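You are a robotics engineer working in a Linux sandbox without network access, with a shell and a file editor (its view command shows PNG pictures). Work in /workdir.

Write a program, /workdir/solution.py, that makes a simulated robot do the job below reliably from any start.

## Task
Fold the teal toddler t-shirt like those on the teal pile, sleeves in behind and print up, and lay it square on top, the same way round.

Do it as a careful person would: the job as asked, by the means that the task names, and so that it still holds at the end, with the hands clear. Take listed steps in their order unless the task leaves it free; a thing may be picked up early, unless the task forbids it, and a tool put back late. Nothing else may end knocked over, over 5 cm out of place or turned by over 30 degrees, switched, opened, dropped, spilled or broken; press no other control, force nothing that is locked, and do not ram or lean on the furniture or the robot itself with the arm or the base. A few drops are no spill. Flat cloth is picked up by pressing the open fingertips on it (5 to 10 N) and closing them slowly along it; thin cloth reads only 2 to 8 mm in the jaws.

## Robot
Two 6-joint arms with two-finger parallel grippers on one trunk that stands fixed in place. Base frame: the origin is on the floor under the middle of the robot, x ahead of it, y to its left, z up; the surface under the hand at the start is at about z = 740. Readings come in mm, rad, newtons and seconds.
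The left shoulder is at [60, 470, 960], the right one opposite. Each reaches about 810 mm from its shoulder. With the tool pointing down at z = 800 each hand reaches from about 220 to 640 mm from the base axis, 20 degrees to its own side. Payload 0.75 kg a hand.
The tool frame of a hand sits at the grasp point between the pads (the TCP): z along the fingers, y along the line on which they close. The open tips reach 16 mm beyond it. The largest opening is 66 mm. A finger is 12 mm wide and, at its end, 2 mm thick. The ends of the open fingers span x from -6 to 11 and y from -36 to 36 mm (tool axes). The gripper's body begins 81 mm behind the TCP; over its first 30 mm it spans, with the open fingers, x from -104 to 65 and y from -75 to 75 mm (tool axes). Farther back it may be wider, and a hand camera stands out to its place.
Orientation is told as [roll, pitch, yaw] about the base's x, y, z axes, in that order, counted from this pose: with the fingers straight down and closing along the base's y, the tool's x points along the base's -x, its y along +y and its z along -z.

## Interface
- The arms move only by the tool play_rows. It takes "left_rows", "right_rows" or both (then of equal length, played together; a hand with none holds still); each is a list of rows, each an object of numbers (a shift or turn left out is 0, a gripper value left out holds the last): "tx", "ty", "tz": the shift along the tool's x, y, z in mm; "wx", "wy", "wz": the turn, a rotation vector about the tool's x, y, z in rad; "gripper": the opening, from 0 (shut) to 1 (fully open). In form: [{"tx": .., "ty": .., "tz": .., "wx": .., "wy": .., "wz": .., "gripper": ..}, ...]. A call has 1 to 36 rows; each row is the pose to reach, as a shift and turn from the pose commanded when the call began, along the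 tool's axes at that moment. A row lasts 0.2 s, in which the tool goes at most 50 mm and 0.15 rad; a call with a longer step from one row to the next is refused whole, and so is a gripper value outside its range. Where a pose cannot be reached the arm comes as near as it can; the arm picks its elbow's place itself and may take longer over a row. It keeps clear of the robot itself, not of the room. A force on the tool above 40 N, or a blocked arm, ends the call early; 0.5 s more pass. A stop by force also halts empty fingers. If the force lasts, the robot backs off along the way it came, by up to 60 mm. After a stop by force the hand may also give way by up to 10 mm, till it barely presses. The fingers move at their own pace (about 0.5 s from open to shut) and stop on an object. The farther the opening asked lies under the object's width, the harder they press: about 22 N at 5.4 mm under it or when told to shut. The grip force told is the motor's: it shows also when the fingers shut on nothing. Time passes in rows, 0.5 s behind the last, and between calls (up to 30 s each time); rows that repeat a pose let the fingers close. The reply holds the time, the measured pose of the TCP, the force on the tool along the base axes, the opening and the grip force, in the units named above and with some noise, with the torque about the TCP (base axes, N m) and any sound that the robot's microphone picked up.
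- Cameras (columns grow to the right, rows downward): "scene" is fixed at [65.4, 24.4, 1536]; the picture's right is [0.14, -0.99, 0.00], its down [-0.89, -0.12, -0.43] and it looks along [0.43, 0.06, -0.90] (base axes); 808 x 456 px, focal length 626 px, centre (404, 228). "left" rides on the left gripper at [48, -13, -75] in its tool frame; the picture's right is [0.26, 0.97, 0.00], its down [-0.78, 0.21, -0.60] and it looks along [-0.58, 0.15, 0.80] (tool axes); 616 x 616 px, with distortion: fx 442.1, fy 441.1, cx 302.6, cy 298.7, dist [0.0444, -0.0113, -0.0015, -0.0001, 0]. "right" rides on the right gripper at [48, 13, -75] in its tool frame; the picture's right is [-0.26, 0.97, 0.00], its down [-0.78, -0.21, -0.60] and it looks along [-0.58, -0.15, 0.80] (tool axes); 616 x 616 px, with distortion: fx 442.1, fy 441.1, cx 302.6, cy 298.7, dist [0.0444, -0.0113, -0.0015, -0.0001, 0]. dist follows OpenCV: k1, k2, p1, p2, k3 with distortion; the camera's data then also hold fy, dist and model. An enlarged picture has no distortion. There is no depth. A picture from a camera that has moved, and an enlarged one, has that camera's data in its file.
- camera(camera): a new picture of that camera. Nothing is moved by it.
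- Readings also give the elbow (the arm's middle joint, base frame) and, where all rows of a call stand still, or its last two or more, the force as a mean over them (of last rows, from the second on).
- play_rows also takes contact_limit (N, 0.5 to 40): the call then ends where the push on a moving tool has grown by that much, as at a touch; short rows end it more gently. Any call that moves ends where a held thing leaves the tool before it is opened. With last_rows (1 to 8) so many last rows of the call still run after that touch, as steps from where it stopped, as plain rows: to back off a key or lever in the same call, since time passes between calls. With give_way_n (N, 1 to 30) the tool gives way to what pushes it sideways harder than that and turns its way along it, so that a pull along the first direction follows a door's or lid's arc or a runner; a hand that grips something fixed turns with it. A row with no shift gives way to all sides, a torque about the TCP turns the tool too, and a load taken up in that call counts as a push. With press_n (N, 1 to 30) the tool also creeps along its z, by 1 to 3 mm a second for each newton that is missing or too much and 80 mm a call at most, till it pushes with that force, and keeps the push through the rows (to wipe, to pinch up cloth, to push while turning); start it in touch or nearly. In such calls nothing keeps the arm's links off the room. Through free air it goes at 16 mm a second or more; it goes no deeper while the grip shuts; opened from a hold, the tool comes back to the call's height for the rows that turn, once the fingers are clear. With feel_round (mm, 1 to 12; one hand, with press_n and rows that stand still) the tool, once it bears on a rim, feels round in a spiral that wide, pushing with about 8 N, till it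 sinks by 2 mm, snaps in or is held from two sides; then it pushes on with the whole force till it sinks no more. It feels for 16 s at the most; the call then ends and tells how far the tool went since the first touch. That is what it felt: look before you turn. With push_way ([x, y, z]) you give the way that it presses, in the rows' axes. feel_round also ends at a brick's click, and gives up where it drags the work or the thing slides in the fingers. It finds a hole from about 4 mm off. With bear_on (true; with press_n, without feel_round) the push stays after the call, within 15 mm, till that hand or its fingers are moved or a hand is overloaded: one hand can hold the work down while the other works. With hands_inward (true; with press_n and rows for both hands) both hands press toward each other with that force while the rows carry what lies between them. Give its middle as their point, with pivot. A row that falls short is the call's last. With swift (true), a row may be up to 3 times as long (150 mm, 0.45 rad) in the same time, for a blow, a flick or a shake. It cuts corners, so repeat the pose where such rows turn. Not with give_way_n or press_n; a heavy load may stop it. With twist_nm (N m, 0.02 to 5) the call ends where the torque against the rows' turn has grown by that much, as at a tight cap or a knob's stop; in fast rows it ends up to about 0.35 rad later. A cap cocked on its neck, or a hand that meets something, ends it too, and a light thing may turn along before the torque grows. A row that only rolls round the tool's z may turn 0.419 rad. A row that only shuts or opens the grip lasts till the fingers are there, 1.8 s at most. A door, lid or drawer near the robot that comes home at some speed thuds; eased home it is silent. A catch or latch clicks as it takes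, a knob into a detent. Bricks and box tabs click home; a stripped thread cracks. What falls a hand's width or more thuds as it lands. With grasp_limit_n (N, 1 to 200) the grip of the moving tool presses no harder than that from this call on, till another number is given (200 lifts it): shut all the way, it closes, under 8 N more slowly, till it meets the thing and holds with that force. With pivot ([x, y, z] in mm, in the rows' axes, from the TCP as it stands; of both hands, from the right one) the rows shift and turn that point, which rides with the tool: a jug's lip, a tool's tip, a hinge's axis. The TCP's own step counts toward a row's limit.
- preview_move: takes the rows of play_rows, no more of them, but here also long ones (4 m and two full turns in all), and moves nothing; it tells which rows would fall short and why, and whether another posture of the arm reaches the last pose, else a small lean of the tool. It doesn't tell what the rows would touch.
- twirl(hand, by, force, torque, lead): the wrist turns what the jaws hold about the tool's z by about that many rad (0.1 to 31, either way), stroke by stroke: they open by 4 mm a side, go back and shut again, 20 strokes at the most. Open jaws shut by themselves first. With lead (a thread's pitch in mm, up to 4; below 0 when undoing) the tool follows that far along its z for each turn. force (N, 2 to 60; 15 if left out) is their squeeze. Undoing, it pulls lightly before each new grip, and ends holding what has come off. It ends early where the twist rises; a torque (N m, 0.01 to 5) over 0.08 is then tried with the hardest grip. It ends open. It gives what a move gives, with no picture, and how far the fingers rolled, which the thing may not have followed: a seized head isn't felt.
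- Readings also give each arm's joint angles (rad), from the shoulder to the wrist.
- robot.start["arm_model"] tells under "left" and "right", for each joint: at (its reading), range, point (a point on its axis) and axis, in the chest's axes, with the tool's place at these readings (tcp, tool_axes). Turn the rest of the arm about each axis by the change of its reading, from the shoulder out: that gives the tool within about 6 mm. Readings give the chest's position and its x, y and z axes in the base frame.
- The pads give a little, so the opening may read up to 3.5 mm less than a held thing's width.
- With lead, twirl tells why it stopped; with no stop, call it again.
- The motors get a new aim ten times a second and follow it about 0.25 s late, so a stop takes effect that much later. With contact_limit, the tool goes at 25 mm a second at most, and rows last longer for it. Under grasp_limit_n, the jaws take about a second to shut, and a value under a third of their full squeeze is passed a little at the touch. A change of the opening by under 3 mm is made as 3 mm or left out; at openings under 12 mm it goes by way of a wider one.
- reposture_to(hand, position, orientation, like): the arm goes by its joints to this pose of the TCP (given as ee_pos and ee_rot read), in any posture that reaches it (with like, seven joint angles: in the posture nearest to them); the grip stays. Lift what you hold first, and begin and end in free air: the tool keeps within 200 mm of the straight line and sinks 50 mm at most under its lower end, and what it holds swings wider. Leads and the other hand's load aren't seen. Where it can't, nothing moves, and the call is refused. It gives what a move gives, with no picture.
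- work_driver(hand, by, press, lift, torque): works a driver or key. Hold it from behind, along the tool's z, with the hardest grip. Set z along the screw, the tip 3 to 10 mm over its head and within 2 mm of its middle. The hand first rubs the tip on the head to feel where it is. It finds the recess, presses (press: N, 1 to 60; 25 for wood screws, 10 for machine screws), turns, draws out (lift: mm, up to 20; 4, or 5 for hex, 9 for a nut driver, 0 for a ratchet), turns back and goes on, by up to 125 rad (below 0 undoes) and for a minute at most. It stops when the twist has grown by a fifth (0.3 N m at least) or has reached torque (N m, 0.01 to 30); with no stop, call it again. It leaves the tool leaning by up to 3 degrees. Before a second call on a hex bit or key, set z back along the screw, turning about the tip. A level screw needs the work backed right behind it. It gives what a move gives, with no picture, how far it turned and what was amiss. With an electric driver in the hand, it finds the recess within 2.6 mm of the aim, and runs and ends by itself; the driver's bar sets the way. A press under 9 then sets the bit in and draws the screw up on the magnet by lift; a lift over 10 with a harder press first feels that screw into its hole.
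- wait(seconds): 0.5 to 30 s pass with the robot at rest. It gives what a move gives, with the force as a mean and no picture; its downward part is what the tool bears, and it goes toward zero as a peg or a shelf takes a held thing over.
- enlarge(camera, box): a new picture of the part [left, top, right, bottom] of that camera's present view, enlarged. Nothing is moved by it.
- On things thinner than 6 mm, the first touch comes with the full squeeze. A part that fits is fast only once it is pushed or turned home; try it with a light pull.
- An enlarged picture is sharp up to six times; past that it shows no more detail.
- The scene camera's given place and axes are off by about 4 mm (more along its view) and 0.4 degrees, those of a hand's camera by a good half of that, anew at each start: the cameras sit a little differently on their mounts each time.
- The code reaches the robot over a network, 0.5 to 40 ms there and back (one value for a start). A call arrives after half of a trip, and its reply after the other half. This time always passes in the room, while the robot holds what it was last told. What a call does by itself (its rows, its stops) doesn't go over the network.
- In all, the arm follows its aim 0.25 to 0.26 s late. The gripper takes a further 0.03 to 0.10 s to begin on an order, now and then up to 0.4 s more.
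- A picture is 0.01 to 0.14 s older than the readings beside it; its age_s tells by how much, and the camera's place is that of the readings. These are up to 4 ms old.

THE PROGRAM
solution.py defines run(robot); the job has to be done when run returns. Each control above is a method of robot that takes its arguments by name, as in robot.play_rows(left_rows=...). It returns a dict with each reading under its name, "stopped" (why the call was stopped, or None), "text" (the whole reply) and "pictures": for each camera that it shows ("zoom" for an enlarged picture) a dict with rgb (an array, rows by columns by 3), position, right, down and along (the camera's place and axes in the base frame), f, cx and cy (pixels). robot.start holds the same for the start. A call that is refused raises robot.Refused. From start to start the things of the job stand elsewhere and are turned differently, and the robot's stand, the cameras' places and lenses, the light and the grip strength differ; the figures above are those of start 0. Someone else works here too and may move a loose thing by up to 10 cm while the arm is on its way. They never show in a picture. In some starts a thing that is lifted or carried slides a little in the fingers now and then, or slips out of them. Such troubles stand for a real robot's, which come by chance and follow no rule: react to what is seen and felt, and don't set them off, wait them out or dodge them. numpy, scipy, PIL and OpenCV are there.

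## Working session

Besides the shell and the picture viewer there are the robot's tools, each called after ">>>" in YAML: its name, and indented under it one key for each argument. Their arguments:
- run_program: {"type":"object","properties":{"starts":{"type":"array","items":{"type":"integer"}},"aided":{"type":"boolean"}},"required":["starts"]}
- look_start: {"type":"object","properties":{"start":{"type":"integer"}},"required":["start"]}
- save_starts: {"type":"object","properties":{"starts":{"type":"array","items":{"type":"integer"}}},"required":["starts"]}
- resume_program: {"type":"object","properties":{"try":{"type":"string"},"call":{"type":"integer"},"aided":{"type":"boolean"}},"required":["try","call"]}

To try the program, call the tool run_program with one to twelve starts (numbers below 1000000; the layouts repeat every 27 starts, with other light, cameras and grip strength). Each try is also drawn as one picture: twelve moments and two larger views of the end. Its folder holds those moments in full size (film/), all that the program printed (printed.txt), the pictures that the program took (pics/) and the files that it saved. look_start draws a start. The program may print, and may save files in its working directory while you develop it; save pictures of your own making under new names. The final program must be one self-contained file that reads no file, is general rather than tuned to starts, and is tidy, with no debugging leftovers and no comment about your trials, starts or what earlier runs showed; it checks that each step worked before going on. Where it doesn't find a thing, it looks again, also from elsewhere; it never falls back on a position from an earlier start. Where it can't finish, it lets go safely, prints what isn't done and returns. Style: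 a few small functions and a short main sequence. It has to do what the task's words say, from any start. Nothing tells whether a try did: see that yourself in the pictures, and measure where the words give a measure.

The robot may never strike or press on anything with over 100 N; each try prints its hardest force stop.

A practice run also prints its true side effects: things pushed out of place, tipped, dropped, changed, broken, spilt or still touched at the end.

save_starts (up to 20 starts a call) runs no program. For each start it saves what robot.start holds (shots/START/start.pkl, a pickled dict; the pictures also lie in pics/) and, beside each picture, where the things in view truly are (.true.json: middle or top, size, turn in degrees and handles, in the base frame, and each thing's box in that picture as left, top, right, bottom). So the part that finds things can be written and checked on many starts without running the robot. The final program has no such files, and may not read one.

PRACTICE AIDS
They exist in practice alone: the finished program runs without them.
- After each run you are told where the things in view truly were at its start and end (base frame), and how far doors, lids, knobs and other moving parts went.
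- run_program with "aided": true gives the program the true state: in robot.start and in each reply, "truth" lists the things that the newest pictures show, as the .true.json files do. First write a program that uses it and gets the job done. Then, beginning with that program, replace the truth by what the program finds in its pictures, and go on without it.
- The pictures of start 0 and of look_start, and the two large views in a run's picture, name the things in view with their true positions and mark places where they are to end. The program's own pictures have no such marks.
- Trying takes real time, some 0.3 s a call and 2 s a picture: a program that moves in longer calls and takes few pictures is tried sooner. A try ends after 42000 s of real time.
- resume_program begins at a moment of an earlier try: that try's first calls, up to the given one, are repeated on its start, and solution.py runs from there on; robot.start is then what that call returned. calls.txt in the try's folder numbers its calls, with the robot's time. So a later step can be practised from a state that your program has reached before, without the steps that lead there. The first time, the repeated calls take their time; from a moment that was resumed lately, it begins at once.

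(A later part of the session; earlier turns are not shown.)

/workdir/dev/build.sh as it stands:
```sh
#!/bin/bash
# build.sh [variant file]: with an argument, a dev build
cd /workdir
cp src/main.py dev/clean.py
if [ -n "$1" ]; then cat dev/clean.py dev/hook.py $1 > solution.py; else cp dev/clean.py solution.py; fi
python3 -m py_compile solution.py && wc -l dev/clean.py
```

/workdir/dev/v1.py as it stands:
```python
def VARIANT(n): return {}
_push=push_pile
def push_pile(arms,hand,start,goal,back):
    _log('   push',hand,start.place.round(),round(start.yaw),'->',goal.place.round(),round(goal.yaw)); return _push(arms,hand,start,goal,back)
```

```bash
cd /workdir && grep -lE "find folded shirt \[.*-> None" runs/03[678]_start*/log.txt; for f in $(grep -lE "find folded shirt \[.*-> None" runs/03[678]_start*/log.txt); do echo == $f; awk '/turn_round/{f=1} /fetch/{f=0} f' $f | grep -vE "motif|edge" | cut -c1-190 | head -70; done
```

```text
runs/036_start276/log.txt
== runs/036_start276/log.txt
#90 pic scene turn_round.see teal t:[348.0, -13.0, 754.0],None c=[[271.0, -30.0, 748.0], [267.0, 17.0, 749.0]] n=[246.0, -6.0, 742.0] folded:[439.0, -407.0, 770.0],-62.0 folded:[440.0, -399.
   find folded shirt [0.99 1.  ] exp [323.  -4.] -177 -> [346.  -6.] 179.0 size [192. 178.]
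#91 t=126.2 turn_round.slide L [346  60 775] e=[2 1 5] F=[-7  7  4] g=50.2/0 R [346 -72 775] e=[ 1 -3  4] F=[-5 -6  4] g=49.4/0  
#92 pic scene turn_round.slide.check_unmoved teal t:[348.0, -13.0, 754.0],None c=[[271.0, -30.0, 748.0], [267.0, 17.0, 749.0]] n=[246.0, -6.0, 742.0] folded:[440.0, -399.0, 750.0],-64.0 fold
   find folded shirt [0.69 1.  ] exp [346.  -6.] 179 -> [346.  -7.] 178.1 size [192. 174.]
#93 t=127.9 turn_round.slide L [349  65 729] e=[  3 -10  18] F=[-5  4 17] g=50.2/0 R [349 -78 730] e=[ 2  7 19] F=[-10  -9  20] g=49.4/0  
#94 t=130.4 turn_round.slide L [419  58 830] e=[ -5   4 -21] F=[-2  0 -6] g=50.2/0 R [419 -74 830] e=[ -4  -4 -19] F=[-2 -1 -7] g=49.4/0  
#96 pic scene turn_round.see teal t:[416.0, -12.0, 752.0],None c=[[338.0, -27.0, 749.0], [334.0, 16.0, 749.0]] n=[315.0, -6.0, 743.0] folded:[439.0, -407.0, 770.0],-62.0 folded:[440.0, -399.
   find folded shirt [0.7 1. ] exp [419.  -8.] 179 -> [420.  -5.] -180.1 size [202. 177.]
#97 t=136.5 turn_round.slide L [376  44 775] e=[ 2 -2  8] F=[ 1 -1  5] g=49.0/0 R [463 -55 775] e=[7 3 4] F=[-1 -1  4] g=49.4/0  
#98 pic scene turn_round.slide.check_unmoved teal t:[416.0, -12.0, 752.0],None c=[[338.0, -27.0, 749.0], [334.0, 16.0, 749.0]] n=[315.0, -6.0, 743.0] folded:[440.0, -399.0, 750.0],-64.0 fold
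   find folded shirt [0.52 1.  ] exp [420.  -5.] -180 -> [420.  -5.] 178.9 size [202. 179.]
#99 t=138.1 turn_round.slide L [375  50 729] e=[  5 -10  18] F=[ 1 -1 13] g=49.0/0 R [469 -57 729] e=[ 5  9 22] F=[13 11 17] g=49.4/0  
#100 t=142.7 turn_round.slide L [500  42 830] e=[ -6   4 -23] F=[-1  0 -6] g=49.0/0 R [413 -57 830] e=[ -2  -5 -17] F=[-1 -2 -7] g=49.4/0  
#102 pic scene turn_round.see teal t:[448.0, -6.0, 752.0],None c=[[428.0, 70.0, 748.0], [473.0, 75.0, 749.0]] n=[450.0, 94.0, 742.0] folded:[439.0, -407.0, 770.0],-62.0 folded:[440.0, -399.0
   find folded shirt [0.57 1.  ] exp [456.  -8.] -263 -> [459.   2.] 91.9 size [194. 188.]
#103 t=148.2 turn_round.slide L [418  54 775] e=[ 2 -3  9] F=[ 2 -2  4] g=49.0/0 R [500 -50 775] e=[ 1 -2  1] F=[-14 -10   3] g=49.4/0  
#104 pic scene turn_round.slide.check_unmoved teal t:[448.0, -6.0, 752.0],None c=[[428.0, 70.0, 748.0], [473.0, 75.0, 749.0]] n=[450.0, 94.0, 742.0] folded:[440.0, -399.0, 750.0],-64.0 folde
   find folded shirt [0.45 1.  ] exp [459.   2.] 92 -> [457.   1.] 94.0 size [190. 185.]
#105 t=149.9 turn_round.slide L [417  60 729] e=[ 3 -9 17] F=[ 1 -2 10] g=49.4/1 R [506 -52 729] e=[ 5 10 25] F=[11  9 18] g=49.0/0  
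#106 t=154.5 turn_round.slide L [534  41 830] e=[ -3  -2 -17] F=[-4  3 -5] g=49.0/0 R [452 -62 830] e=[ -4  -5 -24] F=[-2 -2 -7] g=49.4/0  
#108 pic scene turn_round.see teal t:[486.0, -4.0, 752.0],None c=[[560.0, 29.0, 749.0], [573.0, -13.0, 749.0]] n=[586.0, 12.0, 744.0] folded:[439.0, -407.0, 770.0],-62.0 folded:[440.0, -399.
   find folded shirt [0.45 1.  ] exp [493. -10.] 15 -> [498.  -2.] 13.3 size [204. 176.]
#109 pic scene bring.see teal t:[486.0, -4.0, 752.0],None c=[[560.0, 29.0, 749.0], [573.0, -13.0, 749.0]] n=[586.0, 12.0, 744.0] folded:[439.0, -407.0, 770.0],-62.0 folded:[440.0, -399.0, 75
   find folded shirt [0.46 1.  ] exp [498.  -2.] 13 -> [498.  -2.] 13.3 size [204. 176.]
#110 t=160.4 bring.slide L [479  57 775] e=[ 2 -1  9] F=[ 3 -2  4] g=49.0/0 R [478 -70 775] e=[3 1 6] F=[ 0 -1  3] g=49.4/0  
#111 pic scene bring.slide.check_unmoved teal t:[486.0, -4.0, 752.0],None c=[[560.0, 29.0, 749.0], [573.0, -13.0, 749.0]] n=[586.0, 12.0, 744.0] folded:[440.0, -399.0, 750.0],-64.0 folded:[4
   find folded shirt None exp [498.  -2.] 13 -> None
#112 t=162.0 bring.slide L [480  63 729] e=[ 3 -9 19] F=[ 2 -3 13] g=49.0/0 R [482 -75 729] e=[ 2  7 20] F=[-8 -5 15] g=49.8/1  
#113 t=164.9 bring.slide L [559  72 830] e=[ -5   4 -19] F=[-6  4 -4] g=49.0/0 R [562 -56 830] e=[ -5  -3 -21] F=[-6 -5 -5] g=49.4/0  
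#115 pic scene bring.see teal t:[561.0, 10.0, 752.0],None c=[[633.0, 45.0, 749.0], [649.0, 4.0, 749.0]] n=[660.0, 30.0, 744.0] folded:[439.0, -407.0, 770.0],-62.0 folded:[440.0, -399.0, 750.
   find folded shirt None exp [580.  13.] 15 -> None
#117 pic scene bring.see teal t:[561.0, 10.0, 752.0],None c=[[633.0, 45.0, 749.0], [649.0, 4.0, 749.0]] n=[660.0, 30.0, 744.0] folded:[439.0, -407.0, 770.0],-62.0 folded:[440.0, -399.0, 750.
   find folded shirt None exp [580.  13.] 15 -> None
#118 t=171.0 bring.see.look_down L [501  63 890] e=[ 1 -1  6] F=[-21  14  -4] g=66.1/0  
#119 pic left bring.see.look_down
   find folded shirt [0.75 1.  ] exp [580.  13.] 15 -> [562.   2.] 10.1 size [193. 176.]
```

```bash
cd /workdir && awk '/fetch/{f=1} f' runs/036_start276/log.txt | grep -vE "motif|edge|push" | cut -c1-230 | head -60; python3 dev/g.py 036 276 '*bring.see*:*,*fetch.see*:*,*lay_on_pile.see*:*' 6 300 200
```

```text
#121 t=176.8 fetch.spot.spot_pile.look_down R [ 406 -424  890] e=[0 0 2] F=[-13  -3  -1] g=64.2/0  
#122 pic right fetch.spot.spot_pile.look_down teal t:[561.0, 10.0, 752.0],None c=[[633.0, 45.0, 749.0], [649.0, 4.0, 749.0]] n=[660.0, 30.0, 744.0] folded:[439.0, -407.0, 770.0],-62.0 folded:[440.0, -399.0, 750.0],-64.0
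   find pile [0.78 1.  ] exp [ 433. -412.] 24 -> [ 433. -412.] 24.6 size [178. 167.]
#128 pic scene fetch.see teal t:[561.0, 10.0, 752.0],None c=[[633.0, 45.0, 749.0], [649.0, 4.0, 749.0]] n=[660.0, 30.0, 744.0] folded:[331.0, -48.0, 770.0],-67.0 folded:[337.0, -53.0, 750.0],-69.0
   find pile [0.96 1.  ] exp [336. -52.] 15 -> [339. -50.] 21.7 size [181. 172.]
#129 pic scene bring.see teal t:[561.0, 10.0, 752.0],None c=[[633.0, 45.0, 749.0], [649.0, 4.0, 749.0]] n=[660.0, 30.0, 744.0] folded:[331.0, -48.0, 770.0],-67.0 folded:[337.0, -53.0, 750.0],-69.0
   find folded shirt [0.84 0.69] exp [562.   2.] 10 -> None
#131 pic scene bring.see teal t:[561.0, 10.0, 752.0],None c=[[633.0, 45.0, 749.0], [649.0, 4.0, 749.0]] n=[660.0, 30.0, 744.0] folded:[331.0, -48.0, 770.0],-67.0 folded:[337.0, -53.0, 750.0],-69.0
   find folded shirt [0.83 0.69] exp [562.   2.] 10 -> None
#132 t=199.9 bring.see.look_down L [489  51 890] e=[0 1 5] F=[-22  15  -3] g=65.7/0  
#133 pic left bring.see.look_down
   find folded shirt [0.85 1.  ] exp [562.   2.] 10 -> [562.   2.] 10.7 size [192. 175.]
#135 t=205.5 bring.slide L [545  62 775] e=[ 3 -3 10] F=[ 5 -2  4] g=49.0/0 R [519 -69 775] e=[2 2 8] F=[5 3 4] g=49.0/0  
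#136 pic scene bring.slide.check_unmoved teal t:[561.0, 10.0, 752.0],None c=[[633.0, 45.0, 749.0], [649.0, 4.0, 749.0]] n=[660.0, 30.0, 744.0] folded:[337.0, -53.0, 750.0],-69.0 folded:[331.0, -48.0, 770.0],-67.0
   find folded shirt [0.65 0.79] exp [562.   2.] 11 -> None
#137 t=207.2 bring.slide L [546  68 729] e=[  3 -10  20] F=[15 -9 14] g=49.0/1 R [522 -74 729] e=[ 2  8 16] F=[14 10 12] g=49.0/0  
TROUBLE bring.slide stopped in row 4 (right hand): the force on the tool passed its limit at 43 N (the readings are from after the stop); the commanded pose is now the measured one
#138 t=208.6 bring.slide L [546  99 830] e=[  4 -28 -74] F=[-20  12   2] g=49.0/0 R [545 -34 830] e=[ -4 -18 -81] F=[ 9  6 -1] g=48.6/0 stopped in row 4 (right hand): the force on the tool passed its limit at 43 N (the readings ar
#139 t=211.4 let_go L [549  72 890] e=[ -5   0 -30] F=[-1  1 -7] g=30.0/0 R [541 -52 890] e=[ -2   2 -18] F=[24 16  0] g=31.2/0  
#141 pic scene bring.see teal t:[560.0, 27.0, 752.0],None c=[[626.0, 70.0, 749.0], [649.0, 30.0, 749.0]] n=[653.0, 60.0, 746.0] folded:[331.0, -48.0, 770.0],-67.0 folded:[337.0, -53.0, 750.0],-69.0
   find folded shirt [0.83 0.69] exp [562.   2.] 10 -> None
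#143 pic scene bring.see teal t:[560.0, 27.0, 752.0],None c=[[626.0, 70.0, 749.0], [649.0, 30.0, 749.0]] n=[653.0, 60.0, 746.0] folded:[331.0, -48.0, 770.0],-67.0 folded:[337.0, -53.0, 750.0],-69.0
   find folded shirt [0.84 0.69] exp [562.   2.] 10 -> None
#144 t=218.3 bring.see.look_down L [489  51 890] e=[-1  0 -1] F=[-22  16  -3] g=66.1/0  
#145 pic left bring.see.look_down
   find folded shirt [0.85 1.  ] exp [562.   2.] 10 -> [562.  19.] 18.8 size [188. 180.]
#147 t=223.9 bring.slide L [538  76 775] e=[ 1 -1 -1] F=[-16  12   3] g=49.0/0 R [530 -57 775] e=[ 3 -2 14] F=[5 4 3] g=50.2/0  
#148 pic scene bring.slide.check_unmoved teal t:[560.0, 27.0, 752.0],None c=[[626.0, 70.0, 749.0], [649.0, 30.0, 749.0]] n=[653.0, 60.0, 746.0] folded:[337.0, -53.0, 750.0],-69.0 folded:[331.0, -48.0, 770.0],-67.0
   find folded shirt [0.67 0.76] exp [562.  19.] 19 -> None
#149 t=225.6 bring.slide L [538  82 729] e=[  4 -10  18] F=[ 5 -2 16] g=49.0/1 R [534 -62 729] e=[ 2  6 22] F=[15  9 13] g=50.2/0  
#150 t=227.7 bring.slide L [546  99 830] e=[ -9   0 -28] F=[-1  0 -6] g=49.0/0 R [545 -34 830] e=[ -4  -5 -22] F=[-2 -2 -7] g=50.2/0  
#152 pic scene bring.see teal t:[560.0, 51.0, 752.0],None c=[[623.0, 98.0, 749.0], [649.0, 60.0, 749.0]] n=[651.0, 92.0, 745.0] folded:[331.0, -48.0, 770.0],-67.0 folded:[337.0, -53.0, 750.0],-69.0
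   find folded shirt [0.8  0.64] exp [573.  44.] 22 -> None
#154 pic scene bring.see teal t:[560.0, 51.0, 752.0],None c=[[623.0, 98.0, 749.0], [649.0, 60.0, 749.0]] n=[651.0, 92.0, 745.0] folded:[331.0, -48.0, 770.0],-67.0 folded:[337.0, -53.0, 750.0],-69.0
   find folded shirt [0.79 0.64] exp [573.  44.] 22 -> None
#155 t=234.0 bring.see.look_down L [511  74 890] e=[-4 -2  0] F=[-22  15  -3] g=65.7/0  
#156 pic left bring.see.look_down
   find folded shirt [0.84 1.  ] exp [573.  44.] 22 -> [565.  45.] 22.8 size [188. 181.]
#159 pic scene lay_on_pile.see teal t:[560.0, 51.0, 752.0],None c=[[623.0, 98.0, 749.0], [649.0, 60.0, 749.0]] n=[651.0, 92.0, 745.0] folded:[331.0, -48.0, 770.0],-67.0 folded:[337.0, -53.0, 750.0],-69.0
   find pile [0.96 1.  ] exp [339. -50.] 22 -> [339. -50.] 21.6 size [181. 172.]
#160 pic scene lay_on_pile.see teal t:[560.0, 51.0, 752.0],None c=[[623.0, 98.0, 749.0], [649.0, 60.0, 749.0]] n=[651.0, 92.0, 745.0] folded:[331.0, -48.0, 770.0],-67.0 folded:[337.0, -53.0, 750.0],-69.0
   find folded shirt None exp [565.  45.] 23 -> None
#162 pic scene lay_on_pile.see teal t:[560.0, 51.0, 752.0],None c=[[623.0, 98.0, 749.0], [649.0, 60.0, 749.0]] n=[651.0, 92.0, 745.0] folded:[331.0, -48.0, 770.0],-67.0 folded:[337.0, -53.0, 750.0],-69.0
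   find folded shirt None exp [565.  45.] 23 -> None
#163 t=240.2 lay_on_pile.see.look_down L [509  72 890] e=[-3 -1  0] F=[-22  14  -2] g=63.5/0  
#164 pic left lay_on_pile.see.look_down
   find folded shirt [0.83 1.  ] exp [565.  45.] 23 -> [566.  45.] 22.8 size [188. 181.]
#166 t=245.7 lay_on_pile.pinch L [471  81 774] e=[-1  1  3] F=[-8  9  4] g=40.3/0 R [528 -47 774] e=[1 0 8] F=[-16 -12   4] g=41.0/0  
#167 pic scene lay_on_pile.pinch.check_unmoved teal t:[560.0, 51.0, 752.0],None c=[[623.0, 98.0, 749.0], [649.0, 60.0, 749.0]] n=[651.0, 92.0, 745.0] folded:[331.0, -48.0, 770.0],-67.0 folded:[337.0, -53.0, 750.0],-69.0
   find folded shirt None exp [566.  45.] 23 -> None
#168 pic left lay_on_pile.pinch
#169 pic right lay_on_pile.pinch
#170 t=248.0 lay_on_pile.pinch L [472  89 727] e=[ 4 -5 15] F=[-5  5 13] g=40.7/0 R [530 -46 727] e=[ 4  3 18] F=[14  9 12] g=41.8/2  
#171 t=249.7 lay_on_pile.pinch L [490  96 727] e=[  0 -12  17] F=[-12   7  14] g=6.8/29 R [548 -38 727] e=[ 2  6 19] F=[ 1  3 10] g=8.4/27  
#174 t=253.7 lay_on_pile.carry.carry L [338  33 875] e=[ -2   0 -15] F=[ 10 -14  -4] g=6.8/28 R [ 394 -103  875] e=[-2  0 -7] F=[12 13 -2] g=8.0/25  
#175 snap c=[[438.0, 14.0, 754.0], [461.0, -26.0, 754.0]] n=[458.0, -5.0, 747.0]
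#176 t=255.9 lay_on_pile.carry.carry L [278   9 803] e=[ 2 -1  5] F=[ 2 -2  5] g=6.5/28 R [ 334 -127  803] e=[ 3  2 11] F=[3 4 4] g=8.0/26  
#177 pic scene lay_on_pile teal t:[352.0, -36.0, 797.0],None c=[[418.0, 13.0, 786.0], [440.0, -26.0, 785.0]] n=[442.0, -6.0, 781.0] folded:[331.0, -48.0, 770.0],-67.0 folded:[337.0, -53.0, 750.0],-69.0
   top [25.  4.]
#178 t=256.9 lay_on_pile.carry.carry L [255  -3 799] e=[2 1 3] F=[ 2 -4  5] g=6.5/28 R [ 311 -139  799] e=[ 0  0 -1] F=[ 9 10 -4] g=8.0/26  
```

View /workdir/m.png

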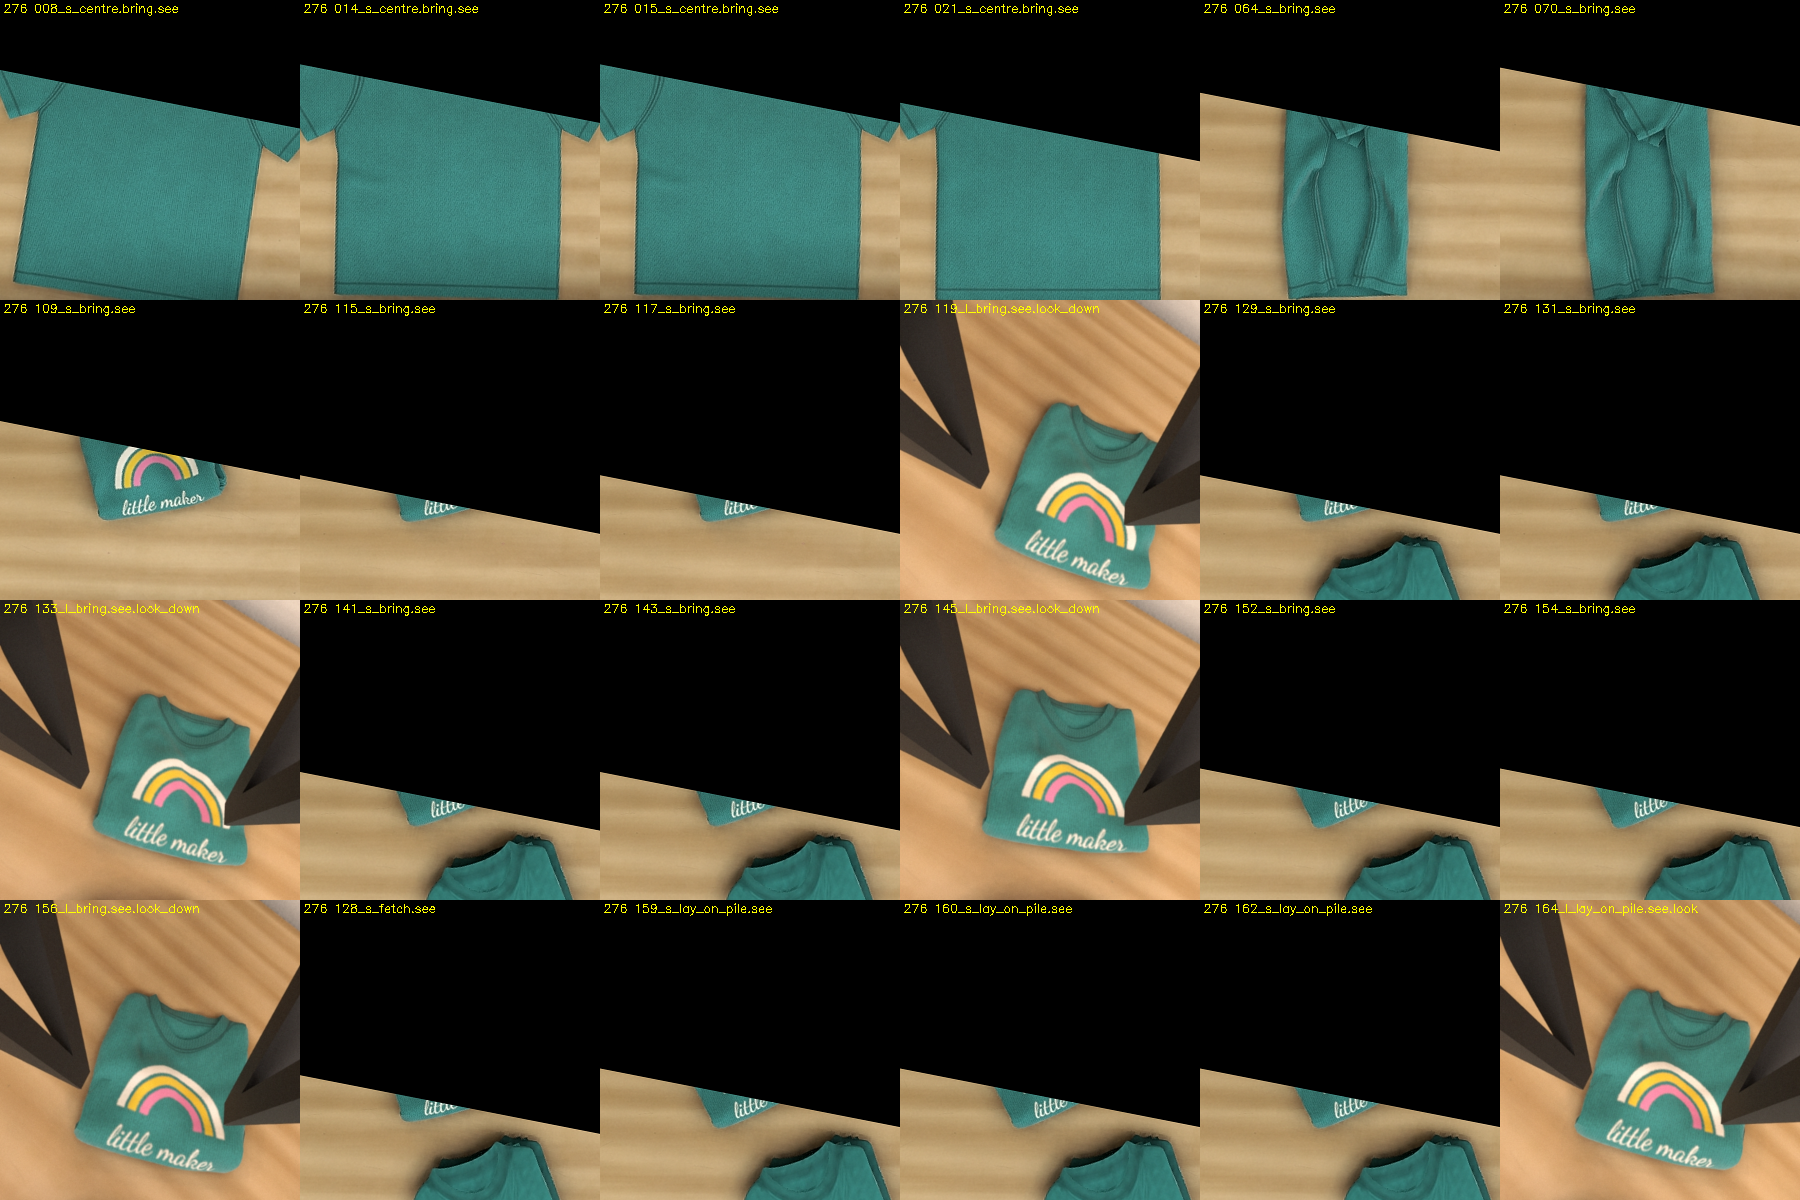

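```bash
cd /workdir && dev/build.sh && python3 dev/dry2.py | grep -v "^[0-9]* [0-9]* {'left plate': ([0-9.]*, '[0-9]*lay_on_pile.release')\(, 'right plate': ([0-9.]*, '[0-9]*lay_on_pile.release')\)\?}"; dev/build.sh dev/v1.py && cp src/main.py dev/main_039.py
```

```text
878 dev/clean.py
3 253 {'left plate': (13.6, '89lay_on_pile.release'), 'right plate': (2.8, '117put_back.push.push_pile')}
8 241 {'left plate': (10.6, '85lay_on_pile.release'), 'right plate': (13.6, '85lay_on_pile.release'), 'right table': (14.2, '63meet_pile.bring.slide')}
20 248 {'left plate': (6.1, '88lay_on_pile.release'), 'right plate': (9.4, '104put_back.push.push_pile')}
21 257 {'left plate': (13.6, '94lay_on_pile.release'), 'right plate': (-0.1, '77meet_pile.fetch.push.push_pile'), 'right table': (14.9, '15centre.bring.slide')}
878 dev/clean.py
```

>>> run_program:
  starts: [324,279,327,328,329,330,333,334,335,337,351,358]
  aided: true

```text
start 324: the program ran to its end; ended at 311 s after 206 calls; force stops 0; side effects: none; picture: runs/039_start324/film.png
truly, at the start (base frame, mm): teal toddler t-shirt middle [439.0, 89.0, 742.0], its own corners (two of the hem, then the upper outer ends) [[215.0, -33.0, 742.0], [256.0, 265.0, 743.0], [570.0, 303.0, 743.0], [508.0, -153.0, 743.0]], the middle of its top edge [617.0, 64.0, 742.0], 100% lying open; folded teal t-shirt middle [377.0, -301.0, 770.0], turned -104.0 degrees; folded teal t-shirt middle [381.0, -298.0, 750.0], turned -107.0 degrees
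truly, at the end (base frame, mm): teal toddler t-shirt middle [354.0, -321.0, 792.0], its own corners (two of the hem, then the upper outer ends) [[447.0, -331.0, 790.0], [426.0, -370.0, 789.0], [366.0, -344.0, 788.0], [362.0, -258.0, 790.0]], the middle of its top edge [442.0, -343.0, 789.0], 29% lying open; folded teal t-shirt middle [367.0, -317.0, 770.0], turned -108.0 degrees; folded teal t-shirt middle [375.0, -322.0, 750.0], turned -107.0 degrees

start 279: the program ran to its end; ended at 315 s after 209 calls; force stops 0; side effects: none; picture: runs/039_start279/film.png
truly, at the start (base frame, mm): teal toddler t-shirt middle [438.0, 72.0, 742.0], its own corners (two of the hem, then the upper outer ends) [[192.0, 8.0, 742.0], [303.0, 288.0, 742.0], [617.0, 249.0, 743.0], [448.0, -179.0, 743.0]], the middle of its top edge [606.0, 6.0, 742.0], 100% lying open; folded teal t-shirt middle [463.0, -377.0, 770.0], turned -70.0 degrees; folded teal t-shirt middle [466.0, -366.0, 750.0], turned -73.0 degrees
truly, at the end (base frame, mm): teal toddler t-shirt middle [439.0, -397.0, 791.0], its own corners (two of the hem, then the upper outer ends) [[521.0, -341.0, 790.0], [539.0, -417.0, 789.0], [446.0, -400.0, 786.0], [420.0, -372.0, 786.0]], the middle of its top edge [526.0, -371.0, 790.0], 31% lying open; folded teal t-shirt middle [449.0, -392.0, 770.0], turned -75.0 degrees; folded teal t-shirt middle [451.0, -384.0, 750.0], turned -75.0 degrees

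start 327: the program ran to its end; ended at 324 s after 212 calls; force stops 0; side effects: none; picture: runs/039_start327/film.png
truly, at the start (base frame, mm): teal toddler t-shirt middle [435.0, -54.0, 742.0], its own corners (two of the hem, then the upper outer ends) [[220.0, -191.0, 742.0], [241.0, 110.0, 742.0], [551.0, 168.0, 743.0], [520.0, -291.0, 743.0]], the middle of its top edge [614.0, -67.0, 742.0], 100% lying open; folded teal t-shirt middle [339.0, -520.0, 770.0], turned -61.0 degrees; folded teal t-shirt middle [339.0, -513.0, 750.0], turned -63.0 degrees
truly, at the end (base frame, mm): teal toddler t-shirt middle [335.0, -556.0, 792.0], its own corners (two of the hem, then the upper outer ends) [[391.0, -496.0, 789.0], [414.0, -543.0, 789.0], [336.0, -541.0, 786.0], [282.0, -510.0, 791.0]], the middle of its top edge [422.0, -511.0, 785.0], 30% lying open; folded teal t-shirt middle [342.0, -538.0, 770.0], turned -60.0 degrees; folded teal t-shirt middle [342.0, -542.0, 750.0], turned -60.0 degrees

start 328: the program ran to its end; ended at 288 s after 192 calls; force stops 0; side effects: none; picture: runs/039_start328/film.png
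truly, at the start (base frame, mm): teal toddler t-shirt middle [442.0, 28.0, 742.0], its own corners (two of the hem, then the upper outer ends) [[244.0, -132.0, 742.0], [230.0, 169.0, 743.0], [532.0, 263.0, 743.0], [554.0, -197.0, 743.0]], the middle of its top edge [622.0, 37.0, 742.0], 100% lying open; folded teal t-shirt middle [357.0, -430.0, 770.0], turned -92.0 degrees; folded teal t-shirt middle [363.0, -425.0, 750.0], turned -95.0 degrees
truly, at the end (base frame, mm): teal toddler t-shirt middle [362.0, -426.0, 791.0], its own corners (two of the hem, then the upper outer ends) [[451.0, -385.0, 789.0], [449.0, -449.0, 790.0], [362.0, -427.0, 785.0], [374.0, -402.0, 785.0]], the middle of its top edge [459.0, -438.0, 789.0], 30% lying open; folded teal t-shirt middle [371.0, -425.0, 770.0], turned -95.0 degrees; folded teal t-shirt middle [382.0, -427.0, 750.0], turned -94.0 degrees

start 329: the program ran to its end; ended at 269 s after 187 calls; force stops 0; side effects: none; picture: runs/039_start329/film.png
truly, at the start (base frame, mm): teal toddler t-shirt middle [438.0, 50.0, 742.0], its own corners (two of the hem, then the upper outer ends) [[217.0, -77.0, 742.0], [251.0, 222.0, 742.0], [564.0, 267.0, 743.0], [512.0, -191.0, 743.0]], the middle of its top edge [617.0, 29.0, 742.0], 100% lying open; folded teal t-shirt middle [454.0, -429.0, 770.0], turned -81.0 degrees; folded teal t-shirt middle [459.0, -420.0, 750.0], turned -84.0 degrees
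truly, at the end (base frame, mm): teal toddler t-shirt middle [461.0, -420.0, 792.0], its own corners (two of the hem, then the upper outer ends) [[542.0, -381.0, 789.0], [548.0, -450.0, 789.0], [442.0, -493.0, 790.0], [436.0, -391.0, 786.0]], the middle of its top edge [560.0, -404.0, 787.0], 31% lying open; folded teal t-shirt middle [467.0, -407.0, 770.0], turned -83.0 degrees; folded teal t-shirt middle [468.0, -389.0, 750.0], turned -78.0 degrees

start 330: the program ran to its end; ended at 281 s after 188 calls; force stops 0; side effects: none; picture: runs/039_start330/film.png
truly, at the start (base frame, mm): teal toddler t-shirt middle [413.0, -26.0, 742.0], its own corners (two of the hem, then the upper outer ends) [[187.0, -142.0, 742.0], [234.0, 155.0, 742.0], [549.0, 186.0, 743.0], [477.0, -269.0, 743.0]], the middle of its top edge [591.0, -54.0, 742.0], 100% lying open; folded teal t-shirt middle [439.0, -407.0, 770.0], turned -62.0 degrees; folded teal t-shirt middle [440.0, -399.0, 750.0], turned -64.0 degrees
truly, at the end (base frame, mm): teal toddler t-shirt middle [439.0, -405.0, 791.0], its own corners (two of the hem, then the upper outer ends) [[479.0, -324.0, 790.0], [519.0, -399.0, 790.0], [438.0, -385.0, 797.0], [442.0, -378.0, 786.0]], the middle of its top edge [536.0, -360.0, 782.0], 32% lying open; folded teal t-shirt middle [457.0, -392.0, 770.0], turned -63.0 degrees; folded teal t-shirt middle [458.0, -392.0, 750.0], turned -64.0 degrees

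start 333: the program ran to its end; ended at 312 s after 210 calls; force stops 0; side effects: none; picture: runs/039_start333/film.png
truly, at the start (base frame, mm): teal toddler t-shirt middle [438.0, 72.0, 742.0], its own corners (two of the hem, then the upper outer ends) [[192.0, 8.0, 742.0], [303.0, 288.0, 742.0], [617.0, 249.0, 743.0], [448.0, -179.0, 743.0]], the middle of its top edge [606.0, 6.0, 742.0], 100% lying open
truly, at the end (base frame, mm): teal toddler t-shirt middle [445.0, -396.0, 791.0], its own corners (two of the hem, then the upper outer ends) [[517.0, -323.0, 789.0], [550.0, -418.0, 790.0], [440.0, -408.0, 785.0], [427.0, -379.0, 786.0]], the middle of its top edge [534.0, -378.0, 787.0], 31% lying open; folded teal t-shirt middle [458.0, -399.0, 770.0], turned -75.0 degrees; folded teal t-shirt middle [454.0, -382.0, 750.0], turned -75.0 degrees

start 334: the program ran to its end; ended at 280 s after 179 calls; force stops 0; side effects: pressed pile was pushed out of place; picture: runs/039_start334/film.png
truly, at the start (base frame, mm): teal toddler t-shirt middle [444.0, 47.0, 742.0], its own corners (two of the hem, then the upper outer ends) [[303.0, -165.0, 742.0], [201.0, 119.0, 742.0], [461.0, 298.0, 743.0], [618.0, -135.0, 743.0]], the middle of its top edge [614.0, 108.0, 742.0], 100% lying open; folded teal t-shirt middle [440.0, -382.0, 770.0], turned -74.0 degrees; folded teal t-shirt middle [443.0, -372.0, 750.0], turned -76.0 degrees
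truly, at the end (base frame, mm): teal toddler t-shirt middle [324.0, -44.0, 792.0], its own corners (two of the hem, then the upper outer ends) [[395.0, 15.0, 791.0], [408.0, -44.0, 790.0], [367.0, -87.0, 790.0], [300.0, -50.0, 785.0]], the middle of its top edge [412.0, 3.0, 785.0], 29% lying open; folded teal t-shirt middle [333.0, -37.0, 770.0], turned -67.0 degrees; folded teal t-shirt middle [343.0, -43.0, 750.0], turned -70.0 degrees
The pile is not back in its place: a place is out of reach

start 335: the program ran to its end; ended at 290 s after 192 calls; force stops 0; side effects: none; picture: runs/039_start335/film.png
truly, at the start (base frame, mm): teal toddler t-shirt middle [437.0, 115.0, 742.0], its own corners (two of the hem, then the upper outer ends) [[239.0, -45.0, 742.0], [225.0, 256.0, 742.0], [527.0, 350.0, 743.0], [549.0, -110.0, 743.0]], the middle of its top edge [617.0, 124.0, 742.0], 100% lying open; folded teal t-shirt middle [446.0, -387.0, 770.0], turned -96.0 degrees
truly, at the end (base frame, mm): teal toddler t-shirt middle [463.0, -389.0, 791.0], its own corners (two of the hem, then the upper outer ends) [[556.0, -358.0, 789.0], [556.0, -421.0, 791.0], [467.0, -400.0, 785.0], [480.0, -387.0, 785.0]], the middle of its top edge [548.0, -399.0, 786.0], 30% lying open; folded teal t-shirt middle [476.0, -385.0, 770.0], turned -93.0 degrees; folded teal t-shirt middle [483.0, -382.0, 750.0], turned -94.0 degrees

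start 337: the program ran to its end; ended at 292 s after 195 calls; force stops 0; side effects: none; picture: runs/039_start337/film.png
truly, at the start (base frame, mm): teal toddler t-shirt middle [460.0, 15.0, 742.0], its own corners (two of the hem, then the upper outer ends) [[256.0, -137.0, 742.0], [254.0, 164.0, 742.0], [559.0, 246.0, 743.0], [562.0, -214.0, 743.0]], the middle of its top edge [640.0, 16.0, 742.0], 100% lying open; folded teal t-shirt middle [333.0, -415.0, 770.0], turned -75.0 degrees; folded teal t-shirt middle [336.0, -405.0, 750.0], turned -77.0 degrees
truly, at the end (base frame, mm): teal toddler t-shirt middle [321.0, -421.0, 792.0], its own corners (two of the hem, then the upper outer ends) [[400.0, -379.0, 789.0], [413.0, -442.0, 789.0], [326.0, -405.0, 786.0], [283.0, -381.0, 790.0]], the middle of its top edge [415.0, -407.0, 788.0], 29% lying open; folded teal t-shirt middle [330.0, -415.0, 770.0], turned -79.0 degrees

start 351: the program ran to its end; ended at 304 s after 207 calls; force stops 0; side effects: none; picture: runs/039_start351/film.png
truly, at the start (base frame, mm): teal toddler t-shirt middle [439.0, 88.0, 742.0], its own corners (two of the hem, then the upper outer ends) [[215.0, -33.0, 742.0], [256.0, 265.0, 743.0], [570.0, 303.0, 743.0], [508.0, -153.0, 743.0]], the middle of its top edge [617.0, 64.0, 742.0], 100% lying open; folded teal t-shirt middle [376.0, -301.0, 770.0], turned -104.0 degrees; folded teal t-shirt middle [381.0, -298.0, 750.0], turned -107.0 degrees
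truly, at the end (base frame, mm): teal toddler t-shirt middle [357.0, -320.0, 792.0], its own corners (two of the hem, then the upper outer ends) [[442.0, -315.0, 790.0], [416.0, -383.0, 789.0], [359.0, -324.0, 786.0], [352.0, -263.0, 790.0]], the middle of its top edge [447.0, -346.0, 786.0], 30% lying open; folded teal t-shirt middle [369.0, -318.0, 770.0], turned -108.0 degrees; folded teal t-shirt middle [378.0, -323.0, 750.0], turned -107.0 degrees

start 358: the program ran to its end; ended at 324 s after 208 calls; force stops 0; side effects: none; picture: runs/039_start358/film.png
truly, at the start (base frame, mm): teal toddler t-shirt middle [454.0, 134.0, 742.0], its own corners (two of the hem, then the upper outer ends) [[307.0, -72.0, 742.0], [213.0, 214.0, 743.0], [479.0, 385.0, 743.0], [622.0, -53.0, 743.0]], the middle of its top edge [626.0, 190.0, 742.0], 100% lying open; folded teal t-shirt middle [421.0, -275.0, 770.0], turned -58.0 degrees; folded teal t-shirt middle [421.0, -270.0, 750.0], turned -61.0 degrees
truly, at the end (base frame, mm): teal toddler t-shirt middle [412.0, -273.0, 792.0], its own corners (two of the hem, then the upper outer ends) [[474.0, -219.0, 790.0], [499.0, -263.0, 789.0], [425.0, -249.0, 797.0], [385.0, -272.0, 794.0]], the middle of its top edge [496.0, -214.0, 783.0], 30% lying open; folded teal t-shirt middle [425.0, -268.0, 770.0], turned -61.0 degrees; folded teal t-shirt middle [430.0, -267.0, 750.0], turned -61.0 degrees
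```

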